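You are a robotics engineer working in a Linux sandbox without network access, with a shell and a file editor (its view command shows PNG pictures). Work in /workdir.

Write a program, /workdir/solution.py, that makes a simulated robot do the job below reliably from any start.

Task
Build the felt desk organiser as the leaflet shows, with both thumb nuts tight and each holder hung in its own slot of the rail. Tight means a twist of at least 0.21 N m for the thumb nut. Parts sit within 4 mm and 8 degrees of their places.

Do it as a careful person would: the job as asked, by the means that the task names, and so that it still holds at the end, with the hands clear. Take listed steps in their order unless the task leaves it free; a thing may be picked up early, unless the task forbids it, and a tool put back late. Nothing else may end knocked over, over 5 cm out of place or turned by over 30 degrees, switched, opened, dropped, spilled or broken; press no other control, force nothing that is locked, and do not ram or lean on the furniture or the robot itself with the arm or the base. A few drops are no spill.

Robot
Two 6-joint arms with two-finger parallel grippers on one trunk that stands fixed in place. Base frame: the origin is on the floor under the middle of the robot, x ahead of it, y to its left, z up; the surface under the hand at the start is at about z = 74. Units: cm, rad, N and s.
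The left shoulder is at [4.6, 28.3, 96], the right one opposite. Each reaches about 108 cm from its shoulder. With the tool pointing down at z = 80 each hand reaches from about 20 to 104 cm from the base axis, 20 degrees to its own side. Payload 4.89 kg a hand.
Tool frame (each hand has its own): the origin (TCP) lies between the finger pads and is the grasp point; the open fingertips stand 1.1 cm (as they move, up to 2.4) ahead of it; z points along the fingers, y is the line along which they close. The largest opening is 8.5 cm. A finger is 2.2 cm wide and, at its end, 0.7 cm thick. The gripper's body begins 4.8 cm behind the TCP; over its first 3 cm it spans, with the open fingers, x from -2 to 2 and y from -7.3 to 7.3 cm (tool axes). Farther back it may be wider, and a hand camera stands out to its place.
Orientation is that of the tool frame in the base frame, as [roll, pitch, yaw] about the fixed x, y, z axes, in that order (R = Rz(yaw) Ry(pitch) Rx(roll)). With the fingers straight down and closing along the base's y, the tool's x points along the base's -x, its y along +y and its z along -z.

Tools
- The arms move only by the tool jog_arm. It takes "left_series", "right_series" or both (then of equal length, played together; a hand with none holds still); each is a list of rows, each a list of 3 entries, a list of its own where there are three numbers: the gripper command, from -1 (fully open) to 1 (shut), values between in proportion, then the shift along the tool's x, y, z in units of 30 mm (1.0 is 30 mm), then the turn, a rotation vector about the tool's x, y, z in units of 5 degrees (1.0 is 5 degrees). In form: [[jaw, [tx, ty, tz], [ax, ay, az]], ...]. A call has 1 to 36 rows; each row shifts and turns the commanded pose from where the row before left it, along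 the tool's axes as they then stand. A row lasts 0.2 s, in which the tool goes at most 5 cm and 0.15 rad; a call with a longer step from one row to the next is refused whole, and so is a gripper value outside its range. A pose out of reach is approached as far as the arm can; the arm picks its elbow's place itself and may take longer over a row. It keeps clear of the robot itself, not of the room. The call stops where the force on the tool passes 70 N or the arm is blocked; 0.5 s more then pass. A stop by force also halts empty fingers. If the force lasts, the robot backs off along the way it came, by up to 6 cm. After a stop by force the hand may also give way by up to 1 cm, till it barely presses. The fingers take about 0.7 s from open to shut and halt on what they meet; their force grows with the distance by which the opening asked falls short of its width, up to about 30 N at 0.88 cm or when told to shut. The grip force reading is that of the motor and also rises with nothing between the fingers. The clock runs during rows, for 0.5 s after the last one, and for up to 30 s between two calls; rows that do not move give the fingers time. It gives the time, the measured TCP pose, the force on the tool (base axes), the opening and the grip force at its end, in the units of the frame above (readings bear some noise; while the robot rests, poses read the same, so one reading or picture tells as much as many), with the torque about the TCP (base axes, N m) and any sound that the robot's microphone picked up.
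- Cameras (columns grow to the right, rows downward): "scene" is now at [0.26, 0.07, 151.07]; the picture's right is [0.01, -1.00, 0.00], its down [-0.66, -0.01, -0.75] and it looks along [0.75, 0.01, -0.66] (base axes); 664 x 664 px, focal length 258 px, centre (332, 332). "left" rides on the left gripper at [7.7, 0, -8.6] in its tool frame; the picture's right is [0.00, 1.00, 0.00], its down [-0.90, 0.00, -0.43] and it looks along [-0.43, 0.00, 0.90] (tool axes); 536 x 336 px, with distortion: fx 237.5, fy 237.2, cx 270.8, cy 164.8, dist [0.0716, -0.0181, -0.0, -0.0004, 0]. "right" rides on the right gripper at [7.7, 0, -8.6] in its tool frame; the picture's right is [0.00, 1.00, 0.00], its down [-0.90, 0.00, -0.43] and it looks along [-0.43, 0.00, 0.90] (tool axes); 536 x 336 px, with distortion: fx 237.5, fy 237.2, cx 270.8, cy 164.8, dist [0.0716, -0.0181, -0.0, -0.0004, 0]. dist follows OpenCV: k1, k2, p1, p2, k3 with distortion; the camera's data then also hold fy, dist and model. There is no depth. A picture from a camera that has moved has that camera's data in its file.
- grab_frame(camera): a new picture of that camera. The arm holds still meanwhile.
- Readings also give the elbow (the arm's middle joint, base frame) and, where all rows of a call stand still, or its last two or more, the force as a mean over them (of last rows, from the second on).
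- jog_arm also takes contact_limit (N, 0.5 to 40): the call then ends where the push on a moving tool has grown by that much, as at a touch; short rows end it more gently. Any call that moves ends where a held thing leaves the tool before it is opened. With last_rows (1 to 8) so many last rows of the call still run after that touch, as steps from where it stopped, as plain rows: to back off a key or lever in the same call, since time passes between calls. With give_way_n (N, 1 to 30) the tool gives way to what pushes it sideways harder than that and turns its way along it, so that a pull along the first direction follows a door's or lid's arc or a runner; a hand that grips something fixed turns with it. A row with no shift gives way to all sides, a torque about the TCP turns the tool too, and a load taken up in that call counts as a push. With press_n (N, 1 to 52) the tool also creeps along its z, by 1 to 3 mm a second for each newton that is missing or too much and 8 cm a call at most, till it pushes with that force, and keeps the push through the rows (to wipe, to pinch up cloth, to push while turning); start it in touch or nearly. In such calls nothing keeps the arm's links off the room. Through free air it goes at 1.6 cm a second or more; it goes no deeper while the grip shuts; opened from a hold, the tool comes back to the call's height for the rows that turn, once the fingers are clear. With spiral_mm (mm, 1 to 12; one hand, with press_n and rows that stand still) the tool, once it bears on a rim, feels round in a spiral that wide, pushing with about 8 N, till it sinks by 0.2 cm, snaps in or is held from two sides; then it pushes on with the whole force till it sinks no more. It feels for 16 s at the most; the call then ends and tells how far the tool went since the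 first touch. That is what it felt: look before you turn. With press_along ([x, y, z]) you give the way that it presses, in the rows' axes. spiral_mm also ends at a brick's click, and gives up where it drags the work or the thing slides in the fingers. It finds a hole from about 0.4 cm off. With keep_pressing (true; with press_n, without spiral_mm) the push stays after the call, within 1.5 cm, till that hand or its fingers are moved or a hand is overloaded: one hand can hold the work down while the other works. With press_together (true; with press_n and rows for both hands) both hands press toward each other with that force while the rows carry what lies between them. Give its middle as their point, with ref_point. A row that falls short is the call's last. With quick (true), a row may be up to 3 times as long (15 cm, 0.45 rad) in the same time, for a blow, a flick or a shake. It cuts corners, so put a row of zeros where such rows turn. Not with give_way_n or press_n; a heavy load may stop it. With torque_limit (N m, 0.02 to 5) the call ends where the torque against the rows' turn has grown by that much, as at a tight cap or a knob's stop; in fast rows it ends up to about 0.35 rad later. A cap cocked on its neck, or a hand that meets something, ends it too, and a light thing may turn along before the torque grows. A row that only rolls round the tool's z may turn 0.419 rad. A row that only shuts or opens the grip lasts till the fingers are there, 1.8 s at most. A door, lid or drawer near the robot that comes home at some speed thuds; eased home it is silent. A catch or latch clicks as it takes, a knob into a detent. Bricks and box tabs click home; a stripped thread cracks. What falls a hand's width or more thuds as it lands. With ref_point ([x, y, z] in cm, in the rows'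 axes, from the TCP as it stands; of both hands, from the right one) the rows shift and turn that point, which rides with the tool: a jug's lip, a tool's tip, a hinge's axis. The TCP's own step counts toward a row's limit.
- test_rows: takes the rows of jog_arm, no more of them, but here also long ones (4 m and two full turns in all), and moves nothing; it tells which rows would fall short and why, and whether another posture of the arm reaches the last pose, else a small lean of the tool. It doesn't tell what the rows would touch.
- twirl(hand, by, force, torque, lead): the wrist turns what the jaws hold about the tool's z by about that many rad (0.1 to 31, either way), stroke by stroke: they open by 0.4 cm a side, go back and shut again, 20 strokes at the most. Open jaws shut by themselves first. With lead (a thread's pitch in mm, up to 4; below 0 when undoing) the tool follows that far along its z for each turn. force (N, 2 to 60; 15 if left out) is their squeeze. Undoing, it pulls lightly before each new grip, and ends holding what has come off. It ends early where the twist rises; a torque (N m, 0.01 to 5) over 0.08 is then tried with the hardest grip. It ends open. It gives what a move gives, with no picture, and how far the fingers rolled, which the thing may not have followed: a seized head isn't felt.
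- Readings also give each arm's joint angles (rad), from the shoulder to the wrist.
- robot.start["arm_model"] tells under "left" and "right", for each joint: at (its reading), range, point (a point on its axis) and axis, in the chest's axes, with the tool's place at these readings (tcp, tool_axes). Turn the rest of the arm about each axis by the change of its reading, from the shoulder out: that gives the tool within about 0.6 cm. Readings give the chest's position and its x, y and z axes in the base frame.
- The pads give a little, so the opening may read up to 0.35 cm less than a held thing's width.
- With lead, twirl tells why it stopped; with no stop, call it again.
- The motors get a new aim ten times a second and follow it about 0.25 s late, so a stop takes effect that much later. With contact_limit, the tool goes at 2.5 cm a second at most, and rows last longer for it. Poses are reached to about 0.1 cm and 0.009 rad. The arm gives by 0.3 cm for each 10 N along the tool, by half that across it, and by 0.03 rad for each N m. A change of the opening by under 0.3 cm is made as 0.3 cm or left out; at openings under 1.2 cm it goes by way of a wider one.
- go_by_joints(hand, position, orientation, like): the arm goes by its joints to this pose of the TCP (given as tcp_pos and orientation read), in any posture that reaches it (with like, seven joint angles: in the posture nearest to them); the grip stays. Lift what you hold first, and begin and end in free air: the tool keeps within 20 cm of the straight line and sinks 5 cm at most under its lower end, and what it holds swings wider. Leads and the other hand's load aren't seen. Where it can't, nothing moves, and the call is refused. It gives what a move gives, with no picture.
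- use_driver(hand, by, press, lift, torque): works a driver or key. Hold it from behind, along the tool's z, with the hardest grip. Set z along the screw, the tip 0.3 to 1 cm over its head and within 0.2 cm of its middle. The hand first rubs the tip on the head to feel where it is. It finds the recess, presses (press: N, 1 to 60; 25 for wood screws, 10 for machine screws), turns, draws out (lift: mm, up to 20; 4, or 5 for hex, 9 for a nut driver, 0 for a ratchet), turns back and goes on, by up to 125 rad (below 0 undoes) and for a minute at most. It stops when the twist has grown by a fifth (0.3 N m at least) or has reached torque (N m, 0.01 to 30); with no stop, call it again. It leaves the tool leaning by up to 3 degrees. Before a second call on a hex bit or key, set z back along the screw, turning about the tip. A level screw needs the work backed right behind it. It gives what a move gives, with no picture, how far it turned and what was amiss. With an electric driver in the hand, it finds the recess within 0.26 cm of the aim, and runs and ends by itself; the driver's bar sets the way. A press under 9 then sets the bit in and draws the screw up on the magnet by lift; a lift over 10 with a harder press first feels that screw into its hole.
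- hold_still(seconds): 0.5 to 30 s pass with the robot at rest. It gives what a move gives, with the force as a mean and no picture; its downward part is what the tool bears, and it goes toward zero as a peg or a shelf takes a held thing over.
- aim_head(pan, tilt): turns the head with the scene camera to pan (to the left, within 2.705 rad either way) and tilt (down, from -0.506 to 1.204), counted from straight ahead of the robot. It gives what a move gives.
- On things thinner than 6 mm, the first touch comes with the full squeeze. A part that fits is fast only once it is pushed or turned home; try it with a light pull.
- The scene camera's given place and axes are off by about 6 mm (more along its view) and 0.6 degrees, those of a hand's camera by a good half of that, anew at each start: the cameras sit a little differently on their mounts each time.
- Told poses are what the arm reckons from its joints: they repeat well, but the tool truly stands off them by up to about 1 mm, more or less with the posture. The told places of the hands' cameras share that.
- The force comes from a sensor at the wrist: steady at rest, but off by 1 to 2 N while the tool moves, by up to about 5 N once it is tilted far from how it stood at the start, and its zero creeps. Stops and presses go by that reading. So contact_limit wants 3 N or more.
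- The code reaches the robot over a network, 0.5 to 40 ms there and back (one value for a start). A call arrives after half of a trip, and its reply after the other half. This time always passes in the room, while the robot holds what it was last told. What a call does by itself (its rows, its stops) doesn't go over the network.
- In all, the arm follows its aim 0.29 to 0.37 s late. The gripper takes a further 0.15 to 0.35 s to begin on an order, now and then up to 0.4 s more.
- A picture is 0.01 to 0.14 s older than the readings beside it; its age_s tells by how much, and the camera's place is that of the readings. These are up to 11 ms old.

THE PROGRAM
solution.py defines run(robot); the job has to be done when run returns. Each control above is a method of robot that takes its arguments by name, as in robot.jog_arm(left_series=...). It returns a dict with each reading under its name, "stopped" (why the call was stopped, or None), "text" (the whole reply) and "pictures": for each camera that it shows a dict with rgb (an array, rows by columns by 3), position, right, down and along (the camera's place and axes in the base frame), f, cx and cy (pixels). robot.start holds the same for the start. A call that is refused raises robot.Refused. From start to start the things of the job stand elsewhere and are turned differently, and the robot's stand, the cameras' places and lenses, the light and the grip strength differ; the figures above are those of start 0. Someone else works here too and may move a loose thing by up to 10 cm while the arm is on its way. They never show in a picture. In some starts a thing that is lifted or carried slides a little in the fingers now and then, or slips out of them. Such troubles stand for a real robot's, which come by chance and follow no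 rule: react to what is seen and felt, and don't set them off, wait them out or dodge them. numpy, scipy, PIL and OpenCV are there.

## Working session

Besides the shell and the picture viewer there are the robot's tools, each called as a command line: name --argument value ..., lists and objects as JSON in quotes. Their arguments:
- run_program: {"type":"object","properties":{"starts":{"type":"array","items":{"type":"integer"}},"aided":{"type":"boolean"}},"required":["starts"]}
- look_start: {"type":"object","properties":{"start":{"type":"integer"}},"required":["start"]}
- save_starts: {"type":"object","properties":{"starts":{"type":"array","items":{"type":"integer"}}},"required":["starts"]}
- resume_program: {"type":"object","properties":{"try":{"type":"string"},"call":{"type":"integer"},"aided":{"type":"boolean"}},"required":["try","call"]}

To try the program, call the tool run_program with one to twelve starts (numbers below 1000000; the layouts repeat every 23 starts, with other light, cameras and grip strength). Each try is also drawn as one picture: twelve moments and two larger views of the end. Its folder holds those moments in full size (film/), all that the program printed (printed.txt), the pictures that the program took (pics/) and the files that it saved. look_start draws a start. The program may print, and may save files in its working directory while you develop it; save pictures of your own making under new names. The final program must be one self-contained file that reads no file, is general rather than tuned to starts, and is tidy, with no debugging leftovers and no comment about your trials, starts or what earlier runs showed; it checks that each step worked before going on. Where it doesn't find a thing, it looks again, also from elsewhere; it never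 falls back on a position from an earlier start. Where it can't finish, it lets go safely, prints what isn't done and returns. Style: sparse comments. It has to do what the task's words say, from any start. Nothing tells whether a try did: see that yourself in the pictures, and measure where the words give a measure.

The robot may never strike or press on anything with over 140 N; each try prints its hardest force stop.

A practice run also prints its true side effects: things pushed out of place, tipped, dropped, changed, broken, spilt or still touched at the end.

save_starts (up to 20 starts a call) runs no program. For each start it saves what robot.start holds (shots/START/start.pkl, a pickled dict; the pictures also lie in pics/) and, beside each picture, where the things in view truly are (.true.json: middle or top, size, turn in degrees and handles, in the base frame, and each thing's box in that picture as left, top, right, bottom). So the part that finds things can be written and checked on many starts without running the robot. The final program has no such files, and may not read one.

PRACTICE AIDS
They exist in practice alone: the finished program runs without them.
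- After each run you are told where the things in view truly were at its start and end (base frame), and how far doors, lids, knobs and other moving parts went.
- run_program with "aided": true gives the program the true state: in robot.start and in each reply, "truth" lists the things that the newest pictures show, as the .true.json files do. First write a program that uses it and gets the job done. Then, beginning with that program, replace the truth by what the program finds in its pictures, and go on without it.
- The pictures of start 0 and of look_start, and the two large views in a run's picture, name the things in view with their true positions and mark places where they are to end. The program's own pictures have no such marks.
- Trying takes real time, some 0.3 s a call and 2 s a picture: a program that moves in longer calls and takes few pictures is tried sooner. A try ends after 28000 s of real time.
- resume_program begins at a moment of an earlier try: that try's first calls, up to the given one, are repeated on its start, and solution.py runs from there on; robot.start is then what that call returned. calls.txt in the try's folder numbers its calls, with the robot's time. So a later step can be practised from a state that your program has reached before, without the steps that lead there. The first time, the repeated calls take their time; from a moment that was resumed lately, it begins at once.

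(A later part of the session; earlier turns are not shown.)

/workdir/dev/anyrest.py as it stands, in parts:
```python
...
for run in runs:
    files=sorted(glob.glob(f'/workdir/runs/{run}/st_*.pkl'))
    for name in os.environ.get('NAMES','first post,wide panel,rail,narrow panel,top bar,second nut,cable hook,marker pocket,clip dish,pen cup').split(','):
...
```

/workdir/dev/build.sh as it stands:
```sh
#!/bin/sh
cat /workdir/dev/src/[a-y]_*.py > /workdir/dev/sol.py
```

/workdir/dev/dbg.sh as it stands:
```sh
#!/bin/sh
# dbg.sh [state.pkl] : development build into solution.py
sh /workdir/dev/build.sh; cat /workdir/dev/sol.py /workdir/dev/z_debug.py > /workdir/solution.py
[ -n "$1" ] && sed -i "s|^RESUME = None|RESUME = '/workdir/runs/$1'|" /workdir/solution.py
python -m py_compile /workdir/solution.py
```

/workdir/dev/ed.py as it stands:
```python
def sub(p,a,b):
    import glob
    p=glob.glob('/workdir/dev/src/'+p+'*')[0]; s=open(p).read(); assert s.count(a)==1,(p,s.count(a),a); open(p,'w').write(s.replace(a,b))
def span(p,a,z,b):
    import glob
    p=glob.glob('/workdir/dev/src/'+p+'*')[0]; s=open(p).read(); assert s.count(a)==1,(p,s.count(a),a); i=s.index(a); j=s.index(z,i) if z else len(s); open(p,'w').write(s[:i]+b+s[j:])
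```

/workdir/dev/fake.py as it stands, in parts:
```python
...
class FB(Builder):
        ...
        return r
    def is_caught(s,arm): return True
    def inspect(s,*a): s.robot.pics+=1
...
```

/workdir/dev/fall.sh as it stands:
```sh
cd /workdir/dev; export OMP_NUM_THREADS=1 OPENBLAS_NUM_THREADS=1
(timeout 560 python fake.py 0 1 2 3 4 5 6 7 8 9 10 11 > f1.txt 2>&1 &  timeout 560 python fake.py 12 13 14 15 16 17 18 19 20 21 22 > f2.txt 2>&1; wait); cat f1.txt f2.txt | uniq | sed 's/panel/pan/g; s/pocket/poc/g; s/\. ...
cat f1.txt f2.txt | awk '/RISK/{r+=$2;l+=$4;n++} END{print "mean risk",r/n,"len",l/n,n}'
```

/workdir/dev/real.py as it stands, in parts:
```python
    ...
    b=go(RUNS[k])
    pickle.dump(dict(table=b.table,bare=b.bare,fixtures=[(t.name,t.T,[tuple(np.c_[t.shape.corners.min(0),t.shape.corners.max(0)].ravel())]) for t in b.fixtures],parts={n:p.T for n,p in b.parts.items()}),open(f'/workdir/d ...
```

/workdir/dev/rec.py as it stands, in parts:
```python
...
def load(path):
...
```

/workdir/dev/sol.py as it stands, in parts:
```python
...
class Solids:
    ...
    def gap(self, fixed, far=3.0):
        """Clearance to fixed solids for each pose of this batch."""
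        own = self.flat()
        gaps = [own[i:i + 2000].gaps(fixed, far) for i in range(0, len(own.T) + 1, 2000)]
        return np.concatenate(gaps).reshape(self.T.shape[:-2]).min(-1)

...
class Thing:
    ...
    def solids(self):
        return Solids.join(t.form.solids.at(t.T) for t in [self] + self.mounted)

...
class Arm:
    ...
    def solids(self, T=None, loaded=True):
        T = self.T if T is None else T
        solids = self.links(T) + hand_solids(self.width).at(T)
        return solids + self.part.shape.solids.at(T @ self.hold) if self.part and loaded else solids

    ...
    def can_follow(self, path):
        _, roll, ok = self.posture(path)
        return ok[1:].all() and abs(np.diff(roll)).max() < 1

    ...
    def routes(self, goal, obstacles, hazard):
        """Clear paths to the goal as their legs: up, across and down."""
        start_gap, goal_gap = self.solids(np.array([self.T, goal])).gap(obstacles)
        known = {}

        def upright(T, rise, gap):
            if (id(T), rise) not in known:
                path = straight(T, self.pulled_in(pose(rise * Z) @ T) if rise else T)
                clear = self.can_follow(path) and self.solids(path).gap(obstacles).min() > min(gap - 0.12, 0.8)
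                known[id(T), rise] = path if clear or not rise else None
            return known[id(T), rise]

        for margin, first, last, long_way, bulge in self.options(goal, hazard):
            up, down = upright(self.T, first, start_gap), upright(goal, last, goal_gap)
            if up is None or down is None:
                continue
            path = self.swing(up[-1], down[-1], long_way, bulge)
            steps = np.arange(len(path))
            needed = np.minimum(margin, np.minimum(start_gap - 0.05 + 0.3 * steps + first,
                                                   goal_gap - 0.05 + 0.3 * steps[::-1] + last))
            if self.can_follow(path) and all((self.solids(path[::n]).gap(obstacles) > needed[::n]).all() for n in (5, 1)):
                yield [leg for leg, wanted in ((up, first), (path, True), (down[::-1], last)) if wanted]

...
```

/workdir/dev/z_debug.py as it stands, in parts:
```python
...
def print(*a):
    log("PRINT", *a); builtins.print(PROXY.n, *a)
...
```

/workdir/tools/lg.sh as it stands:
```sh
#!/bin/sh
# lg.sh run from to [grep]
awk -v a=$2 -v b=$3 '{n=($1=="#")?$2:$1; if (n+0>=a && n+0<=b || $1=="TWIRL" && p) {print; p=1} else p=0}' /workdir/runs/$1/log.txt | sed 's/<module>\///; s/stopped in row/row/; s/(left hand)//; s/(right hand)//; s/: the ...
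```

```bash
cd /workdir/dev; export OMP_NUM_THREADS=1 OPENBLAS_NUM_THREADS=1; python - <<'E'
from ed import *
sub('d_','''            if self.can_follow(path) and all((self.solids(path[::n]).gap(obstacles) > needed[::n]).all() for n in (5, 1)):
''','''            clear = ((self.solids(path[::n]).gap(obstacles) > needed[::n]).all() for n in (5, 1))
            if self.can_follow(path) and all(clear):
''')
import glob,pickle,os
for r in sorted(glob.glob('/workdir/runs/032_*')):
    k=int(r.split('start')[1])%23
    if not os.path.exists(f'real/{k}.pkl'):
        pickle.dump(pickle.load(open(sorted(glob.glob(r+'/st_*.pkl'))[0],'rb')),open(f'real/{k}.pkl','wb')); print('real',k)
E
sed -i 's/    def is_caught(s,arm): return True/    def is_caught(s,arm): return True\n    def is_missing(s,*a): return False/' fake.py; sh build.sh; ls real; FAST=1 sh fall.sh
```

```text
real 0
real 4
real 18
real 19
real 20
real 22
0.pkl
1.pkl
10.pkl
11.pkl
12.pkl
13.pkl
14.pkl
15.pkl
16.pkl
17.pkl
18.pkl
19.pkl
2.pkl
20.pkl
21.pkl
22.pkl
3.pkl
4.pkl
5.pkl
6.pkl
7.pkl
8.pkl
9.pkl
0 ok nut:rSET7.1 DRAG[90,-4]->[80,-1],4 post:r2.8 post:r2.4 pan:l1 rail:l1.5 pan:l0.7 bar:l1.9 nut:rSET7.2 nut:l2 nut:r2 hook:l2.1 poc:l1.4 dish:l2.4 cup:r2.3 
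    RISK 55 len 747 {'second n': 6,'first po': 4,'wide pan': 6,'first nu': 20} cpu 23
1 ok dish:rSET5.4 poc:rSET5.9 hook:rSET11.8 DRAG[90,-6]->[72,-6],16 post:r1.5 post:r1.7 pan:l0.4 rail:l1.3 pan:l0.5 bar:l1.3 nut:r2 nut:r4.6 hook:l3.1 poc:r1.4 dish:r2 cup:r2.3 
    RISK 131 len 880 {'clip dis': 4,'marker p': 5,'cable ho': 48,'first po': 9,'second p': 9,'wide pan': 7,'rail': 7,'narrow p': 6,'top bar': 7,'first nu': 11,'second n': 13} cpu 24
2 ok cup:rSET5.5 poc:rSET5.3 DRAG[91,-14]->[71,-12],4 post:r2.7 post:r1.7 pan:l0.4 rail:l1.3 pan:l0.5 bar:l1.4 nut:r2 nut:r2 hook:rSET9.7 hook:r2.4 poc:r0.9 dish:r3 cup:r2.3 
    RISK 53 len 766 {'first po': 9,'second p': 7,'wide pan': 5,'top bar': 4,'first nu': 5,'second n': 9} cpu 18
3 ok cup:lSET5.5 poc:rSET5.2 hook:lSET6.6 DRAG[89,-2]->[77,-2],0 post:r2.4 post:rSET8.4 post:r1.5 pan:l0.4 rail:l4.9 pan:l0.5 bar:l1.7 nut:l3.7 nut:r2 hook:l2.1 poc:r0.9 dish:l7 cup:l2.3 
    RISK 66 len 659 {'first po': 4,'wide pan': 4,'rail': 20,'first nu': 16,'second n': 4} cpu 20
4 ok cup:lSET5.8 dish:rSET6 poc:rSET5.6 hook:rSET6.7 DRAG[97,-5]->[77,-3],12 post:r2.4 post:r1.5 pan:l0.4 rail:l1.3 pan:l0.5 bar:l1.7 nut:lSET8.1 nut:l2 nut:r2 hook:r2.1 poc:r0.9 dish:r2 cup:l2.3 
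    RISK 84 len 869 {'pen cup': 6,'clip dis': 10,'marker p': 10,'cable ho': 5,'first po': 6,'wide pan': 6,'rail': 4,'narrow p': 4,'top bar': 5,'first nu': 16,'second n': 5} cpu 29
5 ok dish:rSET5.1 DRAG[83,-13]->[71,-13],12 post:r1.5 post:r1.5 pan:l0.5 rail:l1.3 pan:l0.5 bar:l1.7 nut:r2 nut:r2 hook:rSET6.7 hook:r2.1 poc:r1.7 dish:r2 cup:rSET8.4 cup:r2.3 
    RISK 103 len 843 {'clip dis': 11,'first po': 4,'wide pan': 6,'rail': 4,'top bar': 4,'first nu': 8,'second n': 6,'cable ho': 11,'marker p': 29,'pen cup': 10} cpu 24
6 ok cup:lSET5.5 dish:lSET5 hook:rSET7.2 DRAG[90,-1]->[77,-3],0 post:r2.2 post:r1.7 pan:l0.4 rail:l1.3 pan:l0.5 bar:l1.4 nut:l2 nut:r2 hook:r2.1 poc:rSET6 poc:r0.9 dish:l2 cup:l2.3 
    RISK 48 len 740 {'clip dis': 5,'first po': 5,'wide pan': 4,'first nu': 10} cpu 21
7 ok poc:lSET5.2 DRAG[91,-1]->[78,-3],4 post:r1.7 post:r1.5 pan:l0.4 rail:l1.3 pan:l0.5 bar:l1.9 nut:l2.2 nut:r2 hook:rSET9.7 hook:r2.1 poc:l0.9 dish:l2.3 cup:r2.3 
    RISK 44 len 661 {'first po': 5,'wide pan': 4,'first nu': 10,'pen cup': 4} cpu 18
8 ok cup:rSET5.5 poc:rSET5.2 hook:lSET6.7 DRAG[97,-0]->[79,-0],4 post:r2.4 post:r1.5 pan:l0.4 rail:l1.3 pan:l0.5 bar:l1.9 nut:rSET7.3 nut:l2 nut:r2 hook:l2.1 poc:l0.9 dish:l2 cup:l2.3 
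    RISK 50 len 701 {'cable ho': 4,'wide pan': 4,'first nu': 18} cpu 24
9 ok dish:rSET5 poc:rSET5.4 DRAG[85,-6]->[72,-8],16 post:r1.6 post:r1.7 pan:l0.4 rail:l1.3 pan:l0.5 bar:l1.3 nut:r2 nut:r2 hook:lSET8.5 hook:l2.5 poc:r0.9 dish:r2 cup:rSET9.6 cup:r2.3 
    RISK 101 len 834 {'clip dis': 4,'marker p': 5,'first po': 8,'second p': 14,'wide pan': 9,'rail': 6,'narrow p': 6,'top bar': 7,'first nu': 7,'second n': 13,'cable ho': 11,'pen cup': 5} cpu 20
10 ok dish:rSET5.4 poc:rSET5.4 hook:lSET7.7 nut:rSET7.2 DRAG[93,-8]->[72,-8],24 post:r1.5 post:r1.7 pan:l0.4 rail:l2.3 pan:l1.1 bar:l1.3 nut:r2 nut:r2 hook:l3.1 poc:r0.9 dish:r2 cup:rSET7.7 cup:r2.3 
    RISK 70 len 862 {'clip dis': 4,'marker p': 4,'first nu': 9,'first po': 5,'second p': 6,'wide pan': 8,'rail': 5,'narrow p': 8,'top bar': 5,'second n': 11} cpu 25
11 ok cup:rSET5.8 dish:rSET5.2 poc:lSET6 hook:lSET7.5 nut:rSET7.5 nut:rSET9.4 DRAG[99,-4]->[72,-1],8 post:r1.5 post:r1.7 pan:l0.4 rail:l1.3 pan:l0.5 bar:l1.8 nut:r2 nut:r3.8 hook:l2.1 poc:l1.4 dish:r2.1 cup:r2.3 
    RISK 86 len 921 {'pen cup': 5,'clip dis': 6,'first nu': 10,'second n': 13,'first po': 6,'second p': 7,'wide pan': 10,'rail': 6,'narrow p': 6,'top bar': 8} cpu 26
12 ok DRAG[91,8]->[88,8],8 post:l1.9 post:r1.5 pan:l2.1 rail:l3.4 pan:l1.3 bar:l3 nut:rSET10.1 nut:l2.8 nut:r4.6 hook:r2.1 poc:l2.8 dish:l2.4 cup:l2.3 
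    RISK 55 len 612 {'wide pan': 5,'rail': 4,'narrow p': 4,'first nu': 25,'second n': 4} cpu 17
13 ok dish:lSET4.9 poc:lSET5.2 hook:rSET6.7 DRAG[94,-6]->[75,-6],0 post:r1.9 post:r2 pan:l0.4 rail:l1.3 pan:l0.5 bar:l1.8 nut:r3.2 nut:r2.1 hook:r2.1 poc:l0.9 dish:l2 cup:r2.3 
    RISK 46 len 685 {'wide pan': 5,'first nu': 9,'second n': 4,'pen cup': 5} cpu 21
14 ok cup:lSET5.5 dish:lSET5 hook:lSET6.6 DRAG[92,-3]->[77,-2],4 post:r1.7 post:r1.5 pan:l0.4 rail:l1.3 pan:l0.5 bar:l1.8 nut:rSET7.4 nut:l2 nut:r2 hook:l2.1 poc:r0.9 dish:l2 cup:l2.3 
    RISK 65 len 680 {'clip dis': 5,'first po': 4,'wide pan': 5,'first nu': 28,'marker p': 5} cpu 30
15 ok dish:rSET5.2 nut:rSET7.1 DRAG[90,-6]->[75,-6],4 post:r1.9 post:r2.2 pan:l0.4 rail:l1.3 pan:l0.5 bar:l1.6 nut:r3.2 nut:r2 hook:r3.5 poc:r3 dish:r2 cup:r2.7 
    RISK 113 len 833 {'clip dis': 10,'second n': 7,'first po': 6,'second p': 6,'wide pan': 8,'rail': 6,'narrow p': 6,'top bar': 6,'first nu': 8,'cable ho': 16,'marker p': 17,'pen cup': 11} cpu 21
16 ok dish:rSET5 poc:lSET5.4 hook:rSET6.7 DRAG[84,-10]->[71,-12],4 post:r1.5 post:r1.5 pan:l0.4 rail:l1.3 pan:l0.5 bar:l1.5 nut:rSET7.2 nut:r2 nut:r2 hook:r2.1 poc:r0.9 dish:r2 cup:r2.3 
    RISK 63 len 844 {'second p': 6,'wide pan': 4,'top bar': 4,'first nu': 19,'second n': 10} cpu 25
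17 ok cup:rSET5.7 dish:rSET5.2 hook:rSET6.8 nut:rSET7 DRAG[90,-11]->[72,-11],0 post:r1.7 post:r1.5 pan:l0.4 rail:l1.3 pan:l0.5 bar:l1.4 nut:r2 nut:rSET9.3 nut:r2 hook:r2.1 poc:r3 dish:r2 cup:r2.3 
    RISK 87 len 887 {'pen cup': 7,'clip dis': 8,'cable ho': 4,'second n': 22,'first po': 4,'wide pan': 6,'first nu': 7,'marker p': 12} cpu 27
18 ok DRAG[89,-11]->[83,-10],24 post:r2.4 post:rSET8.7 post:r1.7 pan:l2.5 rail:l3.6 pan:l1.2 bar:l3 nut:l2.7 nut:r2.3 hook:r2.1 poc:r2 dish:r2.1 cup:l2.3 
    RISK 57 len 607 {'first po': 14,'second p': 6,'wide pan': 11,'first nu': 6,'second n': 5} cpu 16
19 ok dish:rSET5.1 poc:rSET5.5 hook:rSET6.8 nut:rSET7.1 DRAG[96,-11]->[71,-13],0 post:r1.9 post:r1.5 pan:l0.5 rail:l1.3 pan:l0.5 bar:l1.7 nut:r2 nut:r2 hook:r2.1 poc:r0.9 dish:r2 cup:r2.3 
    RISK 93 len 873 {'clip dis': 9,'marker p': 12,'cable ho': 4,'second n': 7,'first po': 10,'second p': 5,'wide pan': 7,'rail': 5,'narrow p': 4,'first nu': 11,'pen cup': 11} cpu 28
20 ok dish:lSET4.9 hook:rSET6.7 nut:rSET7.1 DRAG[93,-7]->[77,-7],8 post:r1.9 post:r1.5 pan:l0.9 rail:l1.5 pan:l0.7 bar:l1.8 nut:l2 nut:r2 hook:l2.1 poc:l2.5 dish:l2 cup:r2.8 
    RISK 54 len 701 {'second n': 7,'wide pan': 4,'first nu': 14,'marker p': 4,'pen cup': 6} cpu 21
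21 ok cup:rSET5.6 dish:lSET5 poc:rSET5.3 nut:rSET7 DRAG[96,-7]->[76,-7],4 post:r1.7 post:r1.5 pan:l0.7 rail:l1.5 pan:l0.6 bar:l1.8 nut:r2.8 nut:r2 hook:r2.1 poc:r0.9 dish:l2 cup:l2.3 
    RISK 54 len 744 {'clip dis': 8,'second n': 4,'first po': 4,'wide pan': 4,'rail': 5,'first nu': 13} cpu 27
22 ok cup:rSET5.8 dish:rSET5.1 poc:lSET5.9 nut:lSET7.5 DRAG[96,-5]->[76,-5],0 post:r1.7 post:r1.5 pan:l0.4 rail:l1.3 pan:l0.5 bar:l1.6 nut:l2 nut:rSET7.2 nut:r2 hook:r3 poc:l0.9 dish:r2 cup:r2.3 
    RISK 85 len 874 {'pen cup': 10,'clip dis': 8,'marker p': 5,'first nu': 9,'first po': 7,'wide pan': 7,'rail': 4,'narrow p': 5,'top bar': 5,'second n': 7,'cable ho': 10} cpu 30
mean risk 72.3043 len 774.913 23
```

```bash
cd /workdir; sh dev/dbg.sh; grep -n "^RESUME\|^LIMIT" solution.py
```

```text
2311:RESUME = None
2312:LIMIT = 1500
```

run_program --starts '[94,98,99,101,102,103,105,107,108,113]' --aided true

```text
start 94: the program ran to its end; ended at 1399 s after 619 calls; force stops 0; side effects: none; picture: runs/035_start94/film.png
truly, at the start (base frame, cm): organiser base middle [92.8, -13.9, 83.0], turned 84.0 degrees; grooved post middle [97.9, -38.7, 83.4], turned -84.0 degrees; grooved post middle [98.7, -45.1, 83.4], turned -84.0 degrees; wide felt panel middle [82.1, 23.6, 78.4], turned 0.0 degrees; narrow felt panel middle [82.1, 19.1, 77.3], turned 0.0 degrees; slotted rail middle [82.1, 14.2, 76.0], turned 0.0 degrees; top bar middle [81.4, 9.0, 74.5], turned -2.0 degrees; pen cup middle [78.4, -27.5, 77.7], turned 100.0 degrees; clip dish middle [68.6, -33.8, 75.6], turned -41.0 degrees; marker pocket middle [76.3, -14.0, 76.7], turned -173.0 degrees; cable hook middle [77.6, -35.6, 76.5], turned -4.0 degrees; thumb nut middle [69.3, -44.6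, 74.8], turned -7.0 degrees; thumb nut middle [76.7, -45.0, 74.8], turned 33.0 degrees; slotted holder middle [82.1, 19.1, 75.1], turned -90.0 degrees
truly, at the end (base frame, cm): organiser base middle [73.1, -11.9, 83.0], turned 88.0 degrees; grooved post middle [71.8, 3.3, 82.5], turned -92.0 degrees; grooved post middle [70.8, -27.0, 82.5], turned 88.0 degrees; wide felt panel middle [71.3, -11.7, 79.0], turned 88.0 degrees; narrow felt panel middle [71.4, -11.8, 87.4], turned -92.0 degrees; slotted rail middle [71.7, -11.8, 83.7], turned 88.0 degrees; top bar middle [71.3, -11.8, 90.7], turned 88.0 degrees; pen cup middle [73.8, -22.1, 81.2], turned 88.0 degrees; clip dish middle [74.1, -15.3, 83.4], turned 88.0 degrees; marker pocket middle [73.6, -8.6, 82.3], turned 88.0 degrees; cable hook middle [74.2, -1.8, 82.5], turned 88.0 degrees; thumb nut middle [71.9, 3.6, 92.0], turned 169.0 degrees; thumb nut middle [70.8, -27.3, 92.0], turned 73.0 degrees
547 the pen cup was not where the fingers came down
619 The organiser is built.
calls 619 clock 1399 wall 2189 cpu 105 MB 304

start 98: the program ran to its end; ended at 1318 s after 569 calls; force stops 0; side effects: none; picture: runs/035_start98/film.png
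truly, at the start (base frame, cm): organiser base middle [88.6, -0.7, 83.0], turned -86.0 degrees; grooved post middle [91.1, -27.8, 83.4], turned -85.0 degrees; grooved post middle [91.7, -34.3, 83.4], turned -85.0 degrees; wide felt panel middle [85.1, 35.6, 78.4], turned 8.0 degrees; narrow felt panel middle [85.8, 31.1, 77.3], turned 8.0 degrees; slotted rail middle [86.4, 26.3, 76.0], turned 8.0 degrees; top bar middle [82.0, 20.3, 74.5], turned 0.0 degrees; pen cup middle [70.4, -5.4, 77.7], turned 143.0 degrees; clip dish middle [70.5, 13.6, 75.6], turned 127.0 degrees; marker pocket middle [77.0, -25.4, 76.7], turned 91.0 degrees; cable hook middle [75.3, 2.8, 76.5], turned 28.0 degrees; thumb nut middle [68.5, -17.2, 74.8], turned -8.0 degrees; thumb nut middle [77.9, -33.6, 74.8], turned -171.0 degrees; slotted holder middle [85.8, 31.1, 75.1], turned -82.0 degrees
truly, at the end (base frame, cm): organiser base middle [80.2, -0.8, 83.0], turned -89.0 degrees; grooved post middle [81.7, 14.3, 82.5], turned -89.0 degrees; grooved post middle [82.2, -15.9, 82.5], turned 91.0 degrees; wide felt panel middle [82.0, -0.7, 79.0], turned -89.0 degrees; narrow felt panel middle [81.9, -0.7, 87.5], turned -89.0 degrees; slotted rail middle [81.6, -0.8, 83.7], turned -89.0 degrees; top bar middle [81.9, -0.7, 90.7], turned -89.0 degrees; pen cup middle [79.0, 9.2, 81.3], turned -89.0 degrees; clip dish middle [79.0, 2.5, 83.5], turned -89.0 degrees; marker pocket middle [79.8, -4.1, 82.4], turned -89.0 degrees; cable hook middle [79.6, -11.0, 82.6], turned -89.0 degrees; thumb nut middle [81.7, 14.7, 92.0], turned 31.0 degrees; thumb nut middle [82.2, -16.2, 92.0], turned 121.0 degrees
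569 The organiser is built.
calls 569 clock 1318 wall 2135 cpu 97 MB 305

start 99: the program ran to its end; ended at 1288 s after 574 calls; force stops 0; side effects: none; picture: runs/035_start99/film.png
truly, at the start (base frame, cm): organiser base middle [88.8, -1.2, 83.0], turned -87.0 degrees; grooved post middle [83.3, -29.6, 83.4], turned -89.0 degrees; grooved post middle [83.4, -36.1, 83.4], turned -89.0 degrees; wide felt panel middle [88.4, 35.4, 78.4], turned 9.0 degrees; narrow felt panel middle [89.1, 31.0, 77.3], turned 9.0 degrees; slotted rail middle [91.3, 26.4, 76.0], turned 9.0 degrees; top bar middle [79.0, 20.1, 74.5], turned -1.0 degrees; pen cup middle [87.5, -47.4, 77.7], turned -90.0 degrees; clip dish middle [64.7, 13.2, 75.6], turned -23.0 degrees; marker pocket middle [73.7, -1.3, 76.7], turned -138.0 degrees; cable hook middle [98.4, -29.3, 76.5], turned -167.0 degrees; thumb nut middle [77.1, -37.2, 74.8], turned -88.0 degrees; thumb nut middle [69.6, -15.8, 74.8], turned 164.0 degrees; slotted holder middle [89.1, 31.0, 75.1], turned -81.0 degrees; peg holder middle [83.4, -32.7, 76.0], turned -89.0 degrees
truly, at the end (base frame, cm): organiser base middle [77.2, -1.2, 83.0], turned -87.0 degrees; grooved post middle [79.9, -16.2, 82.5], turned 92.0 degrees; grooved post middle [78.1, 14.0, 82.5], turned -87.0 degrees; wide felt panel middle [79.0, -1.2, 78.9], turned -86.0 degrees; narrow felt panel middle [79.0, -1.0, 87.3], turned -86.0 degrees; slotted rail middle [78.6, -1.0, 83.6], turned -86.0 degrees; top bar middle [78.9, -1.1, 90.7], turned 93.0 degrees; pen cup middle [75.5, 8.9, 81.2], turned -86.0 degrees; clip dish middle [75.9, 2.1, 83.3], turned -86.0 degrees; marker pocket middle [77.0, -4.7, 82.2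], turned -86.0 degrees; cable hook middle [77.1, -11.2, 82.5], turned -86.0 degrees; thumb nut middle [79.9, -16.5, 92.0], turned -30.0 degrees; thumb nut middle [78.1, 14.4, 92.0], turned 30.0 degrees
574 The organiser is built.
calls 574 clock 1288 wall 2028 cpu 91 MB 303

start 101: the program ran to its end; ended at 1537 s after 728 calls; force stops 0; side effects: none; picture: runs/035_start101/film.png
truly, at the start (base frame, cm): organiser base middle [86.9, -6.1, 83.0], turned 76.0 degrees; grooved post middle [96.0, -34.5, 83.4], turned -69.0 degrees; grooved post middle [98.4, -40.5, 83.4], turned -69.0 degrees; wide felt panel middle [83.0, 30.2, 78.4], turned 4.0 degrees; narrow felt panel middle [83.3, 25.7, 77.3], turned 4.0 degrees; slotted rail middle [83.7, 20.8, 76.0], turned 4.0 degrees; top bar middle [87.1, 14.6, 74.5], turned 0.0 degrees; pen cup middle [100.9, -22.5, 77.7], turned -5.0 degrees; clip dish middle [70.4, -10.1, 75.6], turned 81.0 degrees; marker pocket middle [71.3, 3.9, 76.7], turned 3.0 degrees; cable hook middle [70.6, -29.2, 76.5], turned 71.0 degrees; thumb nut middle [76.1, -42.7, 74.8], turned -51.0 degrees; thumb nut middle [81.2, -32.7, 74.8], turned -144.0 degrees; slotted holder middle [83.3, 25.7, 75.1], turned -86.0 degrees
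truly, at the end (base frame, cm): organiser base middle [74.5, -8.0, 83.0], turned 89.0 degrees; grooved post middle [72.4, -23.0, 82.5], turned 89.0 degrees; grooved post middle [73.0, 7.2, 82.5], turned -91.0 degrees; wide felt panel middle [72.7, -7.9, 79.0], turned -91.0 degrees; narrow felt panel middle [72.7, -8.0, 87.4], turned -91.0 degrees; slotted rail middle [73.1, -8.0, 83.7], turned 89.0 degrees; top bar middle [72.7, -7.9, 90.7], turned 89.0 degrees; pen cup middle [75.3, -18.1, 81.3], turned 89.0 degrees; clip dish middle [75.5, -11.4, 83.4], turned 89.0 degrees; marker pocket middle [75.0, -4.6, 82.3], turned 89.0 degrees; cable hook middle [75.5, 2.1, 82.5], turned 89.0 degrees; thumb nut middle [72.4, -23.4, 92.0], turned -124.0 degrees; thumb nut middle [73.1, 7.6, 92.0], turned -137.0 degrees
224 the rail slipped out of the left hand
361 the first nut was not where the fingers came down
607 the clip dish is not to be seen in its place
686 the pen cup did not go down
728 The organiser is built.
calls 728 clock 1537 wall 2532 cpu 145 MB 306

start 102: the program ran to its end; ended at 1607 s after 725 calls; force stops 0; side effects: none; picture: runs/035_start102/film.png
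truly, at the start (base frame, cm): organiser base middle [94.3, -8.3, 83.0], turned 65.0 degrees; grooved post middle [89.7, -31.2, 83.4], turned -88.0 degrees; grooved post middle [90.0, -37.7, 83.4], turned -88.0 degrees; wide felt panel middle [85.5, 31.4, 78.4], turned -9.0 degrees; narrow felt panel middle [84.8, 27.0, 77.3], turned -9.0 degrees; slotted rail middle [83.3, 17.1, 75.2], turned -176.0 degrees; top bar middle [89.3, 15.3, 74.5], turned -175.0 degrees; pen cup middle [75.2, -30.7, 77.7], turned 131.0 degrees; clip dish middle [73.5, 7.8, 75.6], turned -91.0 degrees; marker pocket middle [70.1, 0.9, 76.7], turned -174.0 degrees; cable hook middle [75.5, -11.1, 76.5], turned 37.0 degrees; thumb nut middle [72.9, -20.9, 74.8], turned -84.0 degrees; thumb nut middle [87.7, -47.2, 74.8], turned -143.0 degrees; slotted holder middle [84.8, 27.0, 75.1], turned -99.0 degrees; peg holder middle [89.8, -34.3, 76.0], turned -88.0 degrees
truly, at the end (base frame, cm): organiser base middle [75.0, -8.3, 83.0], turned 89.0 degrees; grooved post middle [72.8, -23.3, 82.5], turned 88.0 degrees; grooved post middle [73.5, 6.9, 82.5], turned -91.0 degrees; wide felt panel middle [73.1, -8.2, 79.0], turned -91.0 degrees; narrow felt panel middle [73.2, -8.3, 87.4], turned -91.0 degrees; slotted rail middle [73.6, -8.3, 83.6], turned 89.0 degrees; top bar middle [73.2, -8.2, 90.7], turned -91.0 degrees; pen cup middle [75.8, -18.6, 81.2], turned 89.0 degrees; clip dish middle [76.0, -11.7, 83.4], turned 89.0 degrees; marker pocket middle [75.5, -5.1, 82.3], turned 89.0 degrees; cable hook middle [75.9, 1.8, 82.5], turned 89.0 degrees; thumb nut middle [72.8, -23.7, 92.0], turned -82.0 degrees; thumb nut middle [73.5, 7.2, 92.0], turned 89.0 degrees
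151 the first post slipped out of the right hand
224 the second post slipped out of the right hand
725 The organiser is built.
calls 725 clock 1607 wall 2458 cpu 124 MB 306

start 103: the program ran to its end; ended at 1511 s after 690 calls; force stops 0; side effects: none; picture: runs/035_start103/film.png
truly, at the start (base frame, cm): organiser base middle [101.3, -3.3, 83.0], turned 98.0 degrees; grooved post middle [82.9, -28.4, 83.4], turned -107.0 degrees; grooved post middle [81.0, -34.6, 83.4], turned -107.0 degrees; wide felt panel middle [90.3, 37.2, 78.4], turned 2.0 degrees; narrow felt panel middle [90.5, 32.7, 77.3], turned 2.0 degrees; slotted rail middle [90.7, 27.9, 76.0], turned 2.0 degrees; top bar middle [87.8, 23.1, 74.5], turned 0.0 degrees; pen cup middle [81.7, 5.5, 77.7], turned -23.0 degrees; clip dish middle [73.4, 8.9, 75.6], turned -23.0 degrees; marker pocket middle [81.8, -4.5, 76.7], turned 130.0 degrees; cable hook middle [76.2, -13.3, 76.5], turned 93.0 degrees; thumb nut middle [90.0, -7.5, 74.8], turned -85.0 degrees; thumb nut middle [84.4, -11.3, 74.8], turned -112.0 degrees; peg holder middle [82.0, -31.4, 76.0], turned -107.0 degrees
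truly, at the end (base frame, cm): organiser base middle [79.0, -1.0, 83.0], turned 92.0 degrees; grooved post middle [77.9, -16.2, 82.5], turned 94.0 degrees; grooved post middle [76.5, 14.0, 82.5], turned -88.0 degrees; wide felt panel middle [77.2, -1.0, 79.0], turned -87.0 degrees; narrow felt panel middle [77.2, -1.0, 87.4], turned 92.0 degrees; slotted rail middle [77.6, -1.0, 83.6], turned 92.0 degrees; top bar middle [77.2, -1.1, 90.7], turned -87.0 degrees; pen cup middle [80.5, -11.1, 81.2], turned 92.0 degrees; clip dish middle [80.2, -4.2, 83.4], turned 92.0 degrees; marker pocket middle [79.3, 2.3, 82.3], turned 92.0 degrees; cable hook middle [79.3, 9.1, 82.5], turned 92.0 degrees; thumb nut middle [76.6, 14.4, 92.0], turned -5.0 degrees; thumb nut middle [77.9, -16.6, 92.0], turned -9.0 degrees
50 the pen cup was not gripped as planned
690 The organiser is built.
calls 690 clock 1511 wall 2316 cpu 114 MB 308

start 105: the program ran to its end; ended at 1367 s after 626 calls; force stops 0; side effects: none; picture: runs/035_start105/film.png
truly, at the start (base frame, cm): organiser base middle [92.5, -5.6, 83.0], turned -88.0 degrees; grooved post middle [93.5, -32.9, 83.4], turned -93.0 degrees; grooved post middle [93.1, -39.4, 83.4], turned -93.0 degrees; wide felt panel middle [84.6, 31.3, 78.4], turned 2.0 degrees; narrow felt panel middle [84.8, 26.8, 77.3], turned 2.0 degrees; slotted rail middle [85.0, 21.9, 76.0], turned 2.0 degrees; top bar middle [80.0, 16.0, 74.5], turned -1.0 degrees; pen cup middle [82.2, -42.1, 77.7], turned -19.0 degrees; clip dish middle [68.3, -0.7, 75.6], turned -20.0 degrees; marker pocket middle [78.9, -5.3, 76.7], turned 152.0 degrees; cable hook middle [78.3, -21.9, 76.5], turned 100.0 degrees; thumb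 nut middle [65.1, -40.6, 74.8], turned -101.0 degrees; thumb nut middle [73.3, -28.4, 74.8], turned 37.0 degrees; slotted holder middle [84.8, 26.8, 75.1], turned -88.0 degrees; peg holder middle [93.3, -36.0, 76.0], turned -93.0 degrees
truly, at the end (base frame, cm): organiser base middle [74.3, -5.5, 83.0], turned -92.0 degrees; grooved post middle [76.5, 9.5, 82.5], turned -92.0 degrees; grooved post middle [75.6, -20.6, 82.5], turned 88.0 degrees; wide felt panel middle [76.1, -5.6, 79.0], turned 88.0 degrees; narrow felt panel middle [76.0, -5.5, 87.3], turned -92.0 degrees; slotted rail middle [75.7, -5.5, 83.6], turned -92.0 degrees; top bar middle [76.1, -5.4, 90.7], turned 88.0 degrees; pen cup middle [73.5, 4.7, 81.2], turned -92.0 degrees; clip dish middle [73.3, -2.0, 83.3], turned -92.0 degrees; marker pocket middle [73.8, -8.9, 82.2], turned -92.0 degrees; cable hook middle [73.2, -15.6, 82.5], turned -92.0 degrees; thumb nut middle [75.6, -21.0, 92.0], turned 174.0 degrees; thumb nut middle [76.5, 10.0, 92.0], turned -101.0 degrees
626 The organiser is built.
calls 626 clock 1367 wall 2167 cpu 96 MB 304

start 107: the program ran to its end; ended at 1382 s after 588 calls; force stops 0; side effects: none; picture: runs/035_start107/film.png
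truly, at the start (base frame, cm): organiser base middle [88.2, -6.2, 83.0], turned -86.0 degrees; grooved post middle [94.3, -27.9, 83.4], turned -92.0 degrees; grooved post middle [94.0, -34.4, 83.4], turned -92.0 degrees; wide felt panel middle [89.1, 31.6, 78.4], turned 0.0 degrees; narrow felt panel middle [89.0, 27.1, 77.3], turned 0.0 degrees; slotted rail middle [89.0, 22.2, 76.0], turned 0.0 degrees; top bar middle [90.1, 14.8, 74.5], turned 1.0 degrees; pen cup middle [72.6, -40.4, 77.7], turned 90.0 degrees; clip dish middle [71.7, -2.0, 75.6], turned -161.0 degrees; marker pocket middle [74.3, -27.2, 76.7], turned 76.0 degrees; cable hook middle [100.9, -17.0, 76.5], turned -52.0 degrees; thumb nut middle [81.8, -35.0, 74.8], turned -13.0 degrees; thumb nut middle [74.4, -18.6, 74.8], turned 118.0 degrees; peg holder middle [94.2, -31.0, 76.0], turned -92.0 degrees
truly, at the end (base frame, cm): organiser base middle [73.8, -6.3, 83.0], turned -89.0 degrees; grooved post middle [75.3, 8.8, 82.5], turned -89.0 degrees; grooved post middle [75.8, -21.3, 82.5], turned 92.0 degrees; wide felt panel middle [75.6, -6.2, 79.0], turned -89.0 degrees; narrow felt panel middle [75.6, -6.3, 87.3], turned 91.0 degrees; slotted rail middle [75.2, -6.2, 83.6], turned -89.0 degrees; top bar middle [75.5, -6.2, 90.7], turned -89.0 degrees; pen cup middle [72.6, 3.9, 81.2], turned -89.0 degrees; clip dish middle [72.6, -2.7, 83.4], turned -89.0 degrees; marker pocket middle [73.4, -9.7, 82.3], turned -89.0 degrees; cable hook middle [73.2, -16.4, 82.5], turned -89.0 degrees; thumb nut middle [75.8, -21.7, 92.0], turned -1.0 degrees; thumb nut middle [75.3, 9.3, 92.0], turned 162.0 degrees
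588 The organiser is built.
calls 588 clock 1382 wall 2252 cpu 101 MB 306

start 108: the program ran to its end; ended at 1365 s after 602 calls; force stops 0; side effects: none; picture: runs/035_start108/film.png
truly, at the start (base frame, cm): organiser base middle [85.7, -10.0, 83.0], turned 92.0 degrees; grooved post middle [86.4, -35.2, 83.4], turned -57.0 degrees; grooved post middle [90.0, -40.6, 83.4], turned -57.0 degrees; wide felt panel middle [85.9, 25.4, 78.4], turned 3.0 degrees; narrow felt panel middle [86.1, 20.9, 77.3], turned 3.0 degrees; slotted rail middle [86.4, 16.0, 76.0], turned 3.0 degrees; top bar middle [82.0, 10.3, 74.5], turned 0.0 degrees; pen cup middle [73.5, -42.1, 77.7], turned 61.0 degrees; clip dish middle [73.1, -12.2, 75.6], turned 91.0 degrees; marker pocket middle [70.0, -1.6, 76.7], turned 19.0 degrees; cable hook middle [72.2, -21.5, 76.5], turned -49.0 degrees; thumb nut middle [82.1, -53.6, 74.8], turned 150.0 degrees; thumb nut middle [66.0, -23.9, 74.8], turned 180.0 degrees; slotted holder middle [86.1, 20.9, 75.1], turned -87.0 degrees; peg holder middle [88.1, -37.8, 76.0], turned -57.0 degrees
truly, at the end (base frame, cm): organiser base middle [72.9, -12.0, 83.0], turned 96.0 degrees; grooved post middle [72.6, -27.2, 82.5], turned 96.0 degrees; grooved post middle [69.5, 2.9, 82.5], turned -85.0 degrees; wide felt panel middle [71.1, -12.2, 79.0], turned -84.0 degrees; narrow felt panel middle [71.1, -12.1, 87.3], turned -84.0 degrees; slotted rail middle [71.4, -12.0, 83.6], turned 96.0 degrees; top bar middle [71.1, -12.2, 90.7], turned -84.0 degrees; pen cup middle [74.9, -21.9, 81.2], turned 96.0 degrees; clip dish middle [74.3, -15.1, 83.3], turned 96.0 degrees; marker pocket middle [72.9, -8.5, 82.2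], turned 96.0 degrees; cable hook middle [72.5, -1.7, 82.5], turned 96.0 degrees; thumb nut middle [69.5, 3.3, 92.0], turned 18.0 degrees; thumb nut middle [72.7, -27.6, 92.0], turned -135.0 degrees
602 The organiser is built.
calls 602 clock 1365 wall 2151 cpu 94 MB 306

start 113: the program ran to its end; ended at 1472 s after 646 calls; force stops 0; side effects: none; picture: runs/035_start113/film.png
truly, at the start (base frame, cm): organiser base middle [94.0, -7.3, 83.0], turned -73.0 degrees; grooved post middle [75.6, -30.7, 83.4], turned -82.0 degrees; grooved post middle [76.5, -37.1, 83.4], turned -82.0 degrees; wide felt panel middle [85.8, 29.1, 78.4], turned -2.0 degrees; narrow felt panel middle [85.7, 24.6, 77.3], turned -2.0 degrees; slotted rail middle [76.8, 32.5, 75.2], turned 2.0 degrees; top bar middle [82.0, 15.3, 74.5], turned 0.0 degrees; pen cup middle [76.2, -21.4, 77.7], turned 116.0 degrees; clip dish middle [68.2, 5.4, 75.6], turned 26.0 degrees; marker pocket middle [77.4, -1.7, 76.7], turned 135.0 degrees; cable hook middle [93.0, -41.1, 76.5], turned -82.0 degrees; thumb nut middle [69.0, -21.5, 74.8], turned -42.0 degrees; thumb nut middle [79.2, -11.4, 74.8], turned -171.0 degrees; slotted holder middle [85.7, 24.6, 75.1], turned -92.0 degrees; peg holder middle [76.0, -33.7, 76.0], turned -82.0 degrees
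truly, at the end (base frame, cm): organiser base middle [75.2, -5.4, 83.0], turned -82.0 degrees; grooved post middle [79.0, -20.1, 82.5], turned 98.0 degrees; grooved post middle [74.9, 9.8, 82.5], turned -82.0 degrees; wide felt panel middle [77.0, -5.3, 79.0], turned -82.0 degrees; narrow felt panel middle [77.0, -5.2, 87.4], turned 98.0 degrees; slotted rail middle [76.6, -5.2, 83.6], turned -82.0 degrees; top bar middle [77.0, -5.2, 90.7], turned 98.0 degrees; pen cup middle [72.8, 4.5, 81.2], turned -82.0 degrees; clip dish middle [73.6, -2.2, 83.4], turned -82.0 degrees; marker pocket middle [75.2, -8.8, 82.3], turned -82.0 degrees; cable hook middle [75.8, -15.6, 82.5], turned -82.0 degrees; thumb nut middle [74.9, 10.2, 92.0], turned -157.0 degrees; thumb nut middle [79.1, -20.5, 92.0], turned 66.0 degrees; peg holder middle [76.0, -33.7, 76.0], turned -82.0 degrees
371 the top bar is not yet in its place
646 The organiser is built.
calls 646 clock 1472 wall 2306 cpu 101 MB 398
```

```bash
cd /workdir; f(){ echo "== $1"; tools/lg.sh $1 $2 $3 "${4:-.}" 2>/dev/null | grep -v TEST | sed 's/base moved[^e]*e[^e]*err/B err/' | cut -c1-200; }; f 035_start94 536 570 "^#|take"; f 035_start101 354 384 "^#|take"; f 035_start101 594 622 ; f 035_start101 655 712 "^#|enter|seat|draw"; f 035_start103 43 75 "^#|take"
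```

```text
== 035_start94
# 537 refit clip dish n2 seen [0.55,0.56] moved [0.01,-0.02,0.04] 1.0deg err[0.04,-0.06,0.13] yaw88.0/88.0 tilt3.8/4 B err[0.08,-0.03,0.05] yaw88.0/88.0 tilt0.0/0 off [-0.02,-0.03,-0.28] 3.8
# 537 plan pen cup right mount cost 2.4 tool z[-0.13,0.22,-0.97] x[-0.49,0.83,0.26] at [0.0,-2.3,6.9]
  541 t1266 take/travel r p[86.76,-38.16,90.37] F[0.0,0.1,0.6] M[-0.01,0.01,0.01] w5.39
  542 t1268 take/travel r p[88.49,-41.81,90.48] F[0.0,-0.9,0.9] M[0.12,0.0,-0.02] w5.39
  543 t1270 take/jaws r p[88.49,-41.8,90.49] F[0.2,-0.5,1.3] M[0.07,0.03,0.0] w7.6
# 544 refit pen cup n1 seen [0.62] moved [-0.01,-0.01,-0.0] 0.0deg err[0.04,0.05,0.05] yaw30.2/31.0 tilt0.0/0
  545 t1271 mount_all/take r p[87.8,-40.85,85.74] F[-0.1,0.2,0.9] M[0.0,-0.02,0.03] w7.6
  546 t1274 mount_all/take r p[87.5,-40.16,83.05] F[0.0,0.7,3.0] M[-0.09,-0.02,0.01] w7.6 STOP row 9  limit
# 547 PRINT the pen cup was not where the fingers came down
# 566 confirm pen cup 0.64 leaning False at [82.2,-41.1,77.8] merit 0.64 err[0.02,-0.02,0.05] yaw30.9/31.0 tilt0.0/0
# 566 plan pen cup right mount cost 6.4 tool z[-0.13,0.22,-0.97] x[-0.5,0.83,0.26] at [0.0,-2.3,6.9]
  568 t1299 take/travel r p[83.66,-43.64,90.56] F[0.2,-0.1,0.3] M[0.05,0.02,0.0] w8.47
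  569 t1300 take/jaws r p[83.66,-43.64,90.57] F[0.0,0.3,0.4] M[0.0,-0.01,0.0] w7.6
# 570 refit pen cup n1 seen [0.71] moved [0.01,-0.01,-0.0] 0.1deg err[0.03,-0.03,0.05] yaw30.8/31.0 tilt0.0/0
== 035_start101
  355 t594 take/travel r p[75.97,-42.73,86.82] F[0.3,-0.2,0.5] M[0.01,0.03,0.0] w8.52
  356 t596 take/jaws r p[75.97,-42.75,86.8] F[0.3,-0.2,1.0] M[0.01,0.04,-0.01] w5.84
# 357 refit first nut n1 seen [0.84] moved [0.02,0.12,0.0] 0.0deg err[-0.06,0.08,0.0] yaw170.8/-51.0 tilt0.0/0
  358 t598 mount_all/take r p[76.01,-42.65,81.85] F[0.4,-0.6,0.8] M[0.07,0.05,0.0] w5.84
  359 t601 mount_all/take r p[76.07,-42.58,76.83] F[0.4,0.2,0.8] M[-0.04,0.05,0.0] w5.84
# 360 refit first nut n1 seen [0.06] moved [-0.0,0.0,0.0] 0.0deg err[7.54,5.28,0.0] yaw170.8/-64.0 tilt0.0/0
# 361 PRINT the first nut was not where the fingers came down
# 380 confirm first nut 0.50 leaning False at [68.4,-47.8,74.8] merit 0.50 err[-0.14,0.12,-0.0] yaw-6.4/-64.0 tilt0.0/0
# 380 plan first nut right mount cost 2.0 tool z[-0.0,0.0,-1.0] x[-0.59,-0.8,-0.0] at [0.0,0.0,2.8]
  382 t630 take/travel r p[68.31,-47.81,86.83] F[0.7,-0.1,0.5] M[-0.01,0.11,0.0] w8.52
  383 t631 take/jaws r p[68.31,-47.81,86.82] F[0.4,-0.1,0.6] M[-0.01,0.08,0.0] w5.84
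# 384 refit first nut n1 seen [0.82] moved [0.11,-0.05,0.0] 0.0deg err[-0.03,0.07,0.0] yaw-6.4/-64.0 tilt0.0/0
== 035_start101
# 595 refit clip dish n3 seen [0.64,0.0,0.0] moved [0.0,0.0,0.0] 0.0deg err[-0.08,-0.03,0.12] yaw88.6/89.0 tilt0.1/0 B err[-0.06,0.05,0.05] yaw88.7/89.0 tilt0.0/0 off [0.03,-0.11,0.14] 0.2
# 602 refit clip dish n6 seen [0.64,0.53] moved [0.05,-0.0,0.0] 0.1deg err[-0.04,0.04,0.11] yaw88.6/89.0 tilt0.1/0 B err[-0.07,0.07,0.05] yaw88.7/89.0 tilt0.0/0 off [-0.03,-0.16,0.13] 0.1
  603 t1347 insert/untwist_rail r p[75.82,-11.36,84.61] F[2.8,-0.4,1.5] M[0.03,0.25,0.03] w4.6 STOP row 6  limit
  604 t1348 let_go/jaws r p[75.84,-11.37,84.51] F[1.7,-0.3,1.5] M[0.03,0.23,0.01] w5.48
  605 t1351 let_go/back_off r p[75.85,-11.38,89.55] F[1.8,-0.5,0.9] M[0.07,0.25,-0.01] w5.48
# 607 refit clip dish n2 seen [0.61,0.0,0.0] moved [-0.0,-0.05,-0.0] 0.0deg err[-0.11,0.02,0.09] yaw88.7/89.0 tilt3.7/4 B err[-0.07,0.02,0.05] yaw88.7/89.0 tilt0.0/0 off [0.0,0.01,-0.32] 3.7
# 607 PRINT the clip dish is not to be seen in its place
# 616 confirm clip dish 0.59 leaning True at [75.9,-11.4,83.4] merit 0.59 err[0.01,0.04,0.01] yaw88.3/89.0 tilt3.7/4
# 616 plan pen cup right set down cost 9.3 tool z[0.5,-0.04,-0.87] x[-0.86,0.07,-0.5] at [-1.2,-1.7,8.3]
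  618 t1370 take/travel r p[94.75,-21.92,90.93] F[1.2,0.0,0.0] M[0.01,0.15,0.0] w8.48
  619 t1372 take/jaws r p[94.82,-21.89,90.91] F[1.4,-0.4,-0.1] M[0.05,0.17,0.03] w7.88
# 620 refit pen cup n1 seen [0.63] moved [-0.14,0.1,-0.0] 0.2deg err[-0.13,0.09,0.05] yaw-4.5/-5.0 tilt0.0/0
  621 t1374 mount_all/take r p[97.15,-22.18,86.63] F[1.7,-0.3,0.4] M[0.04,0.26,0.02] w7.88
  622 t1377 mount_all/take r p[99.57,-22.32,82.34] F[0.9,0.2,0.5] M[0.0,0.17,-0.02] w7.88
== 035_start101
  655 t1440 enter/settle r p[76.49,-18.16,85.87] F[1.4,-1.1,1.7] M[0.13,0.09,-0.06] w4.6
  656 t1441 enter/settle r p[76.47,-18.26,85.88] F[1.2,-0.6,1.4] M[0.06,0.09,-0.04] w4.6
  657 t1442 enter/settle r p[76.46,-18.15,85.89] F[1.9,-0.3,1.2] M[0.02,0.18,-0.04] w4.6
  658 t1445 enter/lower r p[76.48,-18.22,84.65] F[0.8,-1.0,1.8] M[0.09,0.29,-0.05] w4.6
  659 t1448 insert/seat_down r p[76.47,-18.22,83.99] F[1.0,-0.6,1.9] M[0.08,0.17,-0.03] w4.6
# 675 refit pen cup n2 seen [0.63,0.0,0.0] moved [0.0,0.0,0.0] 0.0deg err[-0.04,0.01,0.17] yaw88.9/89.0 tilt0.3/0 B err[-0.02,0.03,0.05] yaw88.8/89.0 tilt0.0/0 off [-0.05,-0.04,0.14] 0.3
# 685 refit pen cup n4 seen [0.63,0.0,0.0] moved [0.0,0.0,0.0] 0.0deg err[-0.14,0.01,0.17] yaw88.9/89.0 tilt0.3/0 B err[-0.02,0.02,0.05] yaw88.8/89.0 tilt0.0/0 off [-0.04,-0.03,0.14] 0.3
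  686 t1477 give_up/draw_out r p[76.54,-18.22,86.04] F[1.6,-0.8,1.2] M[0.09,0.15,-0.06] w4.6
# 686 PRINT the pen cup did not go down
# 686 plan pen cup right mount cost 1.5 tool z[-0.28,0.01,-0.96] x[-0.96,0.02,0.28] at [-0.0,-2.7,6.0]
# 695 refit pen cup n3 seen [0.52,0.52] moved [0.05,-0.03,-0.08] 0.4deg err[-0.06,0.03,0.11] yaw88.9/89.0 tilt0.3/1 B err[0.03,0.04,0.05] yaw88.8/89.0 tilt0.0/0 off [-0.01,-1.27,2.08] 0.3
  697 t1488 enter/feel r p[77.79,-18.2,86.11] F[1.5,-0.6,1.4] M[0.04,0.11,-0.05] w4.6
  698 t1489 enter/settle r p[76.52,-18.11,85.99] F[1.9,-1.1,1.7] M[0.13,0.16,-0.06] w4.6
  699 t1490 enter/settle r p[76.52,-18.14,85.87] F[2.1,-1.2,1.4] M[0.13,0.21,-0.06] w4.6
  700 t1494 enter/lower r p[76.52,-18.11,84.87] F[1.5,-0.5,1.6] M[0.04,0.11,-0.02] w4.6
  701 t1496 insert/seat_down r p[76.47,-18.1,84.03] F[1.9,0.0,1.1] M[-0.03,0.19,-0.01] w4.6
# 709 refit pen cup n3 seen [0.56,0.5] moved [0.09,-0.01,-0.04] 0.5deg err[0.09,-0.02,-0.02] yaw89.0/89.0 tilt0.7/1 B err[-0.02,0.09,0.05] yaw88.6/89.0 tilt0.0/0 off [-0.03,-0.21,0.06] 0.8
== 035_start103
  43 t78 take/jaws r p[80.33,2.63,88.32] F[0.3,0.3,0.8] M[-0.06,0.05,0.01] w7.63
# 44 refit pen cup n1 seen [0.68] moved [-0.02,-0.03,-0.0] 0.0deg err[-0.11,0.07,0.05] yaw-23.4/-23.0 tilt0.0/0
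  45 t81 prepare/take r p[80.83,3.84,83.51] F[0.4,0.0,1.1] M[-0.04,0.07,0.02] w7.6
  46 t84 prepare/take r p[81.35,4.99,78.67] F[0.4,-0.2,1.0] M[-0.02,0.07,0.02] w7.6
# 47 refit pen cup n1 seen [0.42] moved [-0.01,-0.07,0.0] 0.1deg err[-0.11,-0.01,0.05] yaw-23.5/-23.0 tilt0.0/0
  48 t85 take/jaws r p[81.36,4.99,78.68] F[0.4,-0.1,1.6] M[-0.04,0.04,0.02] w4.88
  49 t86 take/jaws r p[81.35,4.99,78.68] F[0.4,-0.2,0.8] M[-0.01,0.07,0.02] w5.4
# 50 PRINT the pen cup was not gripped as planned
# 70 confirm pen cup 0.54 leaning False at [81.5,5.2,77.7] merit 0.54 err[0.07,-0.01,0.02] yaw-23.8/-24.0 tilt0.0/0
# 70 plan pen cup right set down cost 5.8 tool z[0.1,0.24,-0.97] x[-0.39,-0.88,-0.26] at [0.0,-2.3,4.7]
  74 t127 take/travel r p[80.42,2.71,88.27] F[0.3,-0.4,1.1] M[0.03,0.04,0.02] w5.4
  75 t129 take/jaws r p[80.42,2.7,88.27] F[0.6,-0.3,0.8] M[0.01,0.08,0.02] w7.6
```

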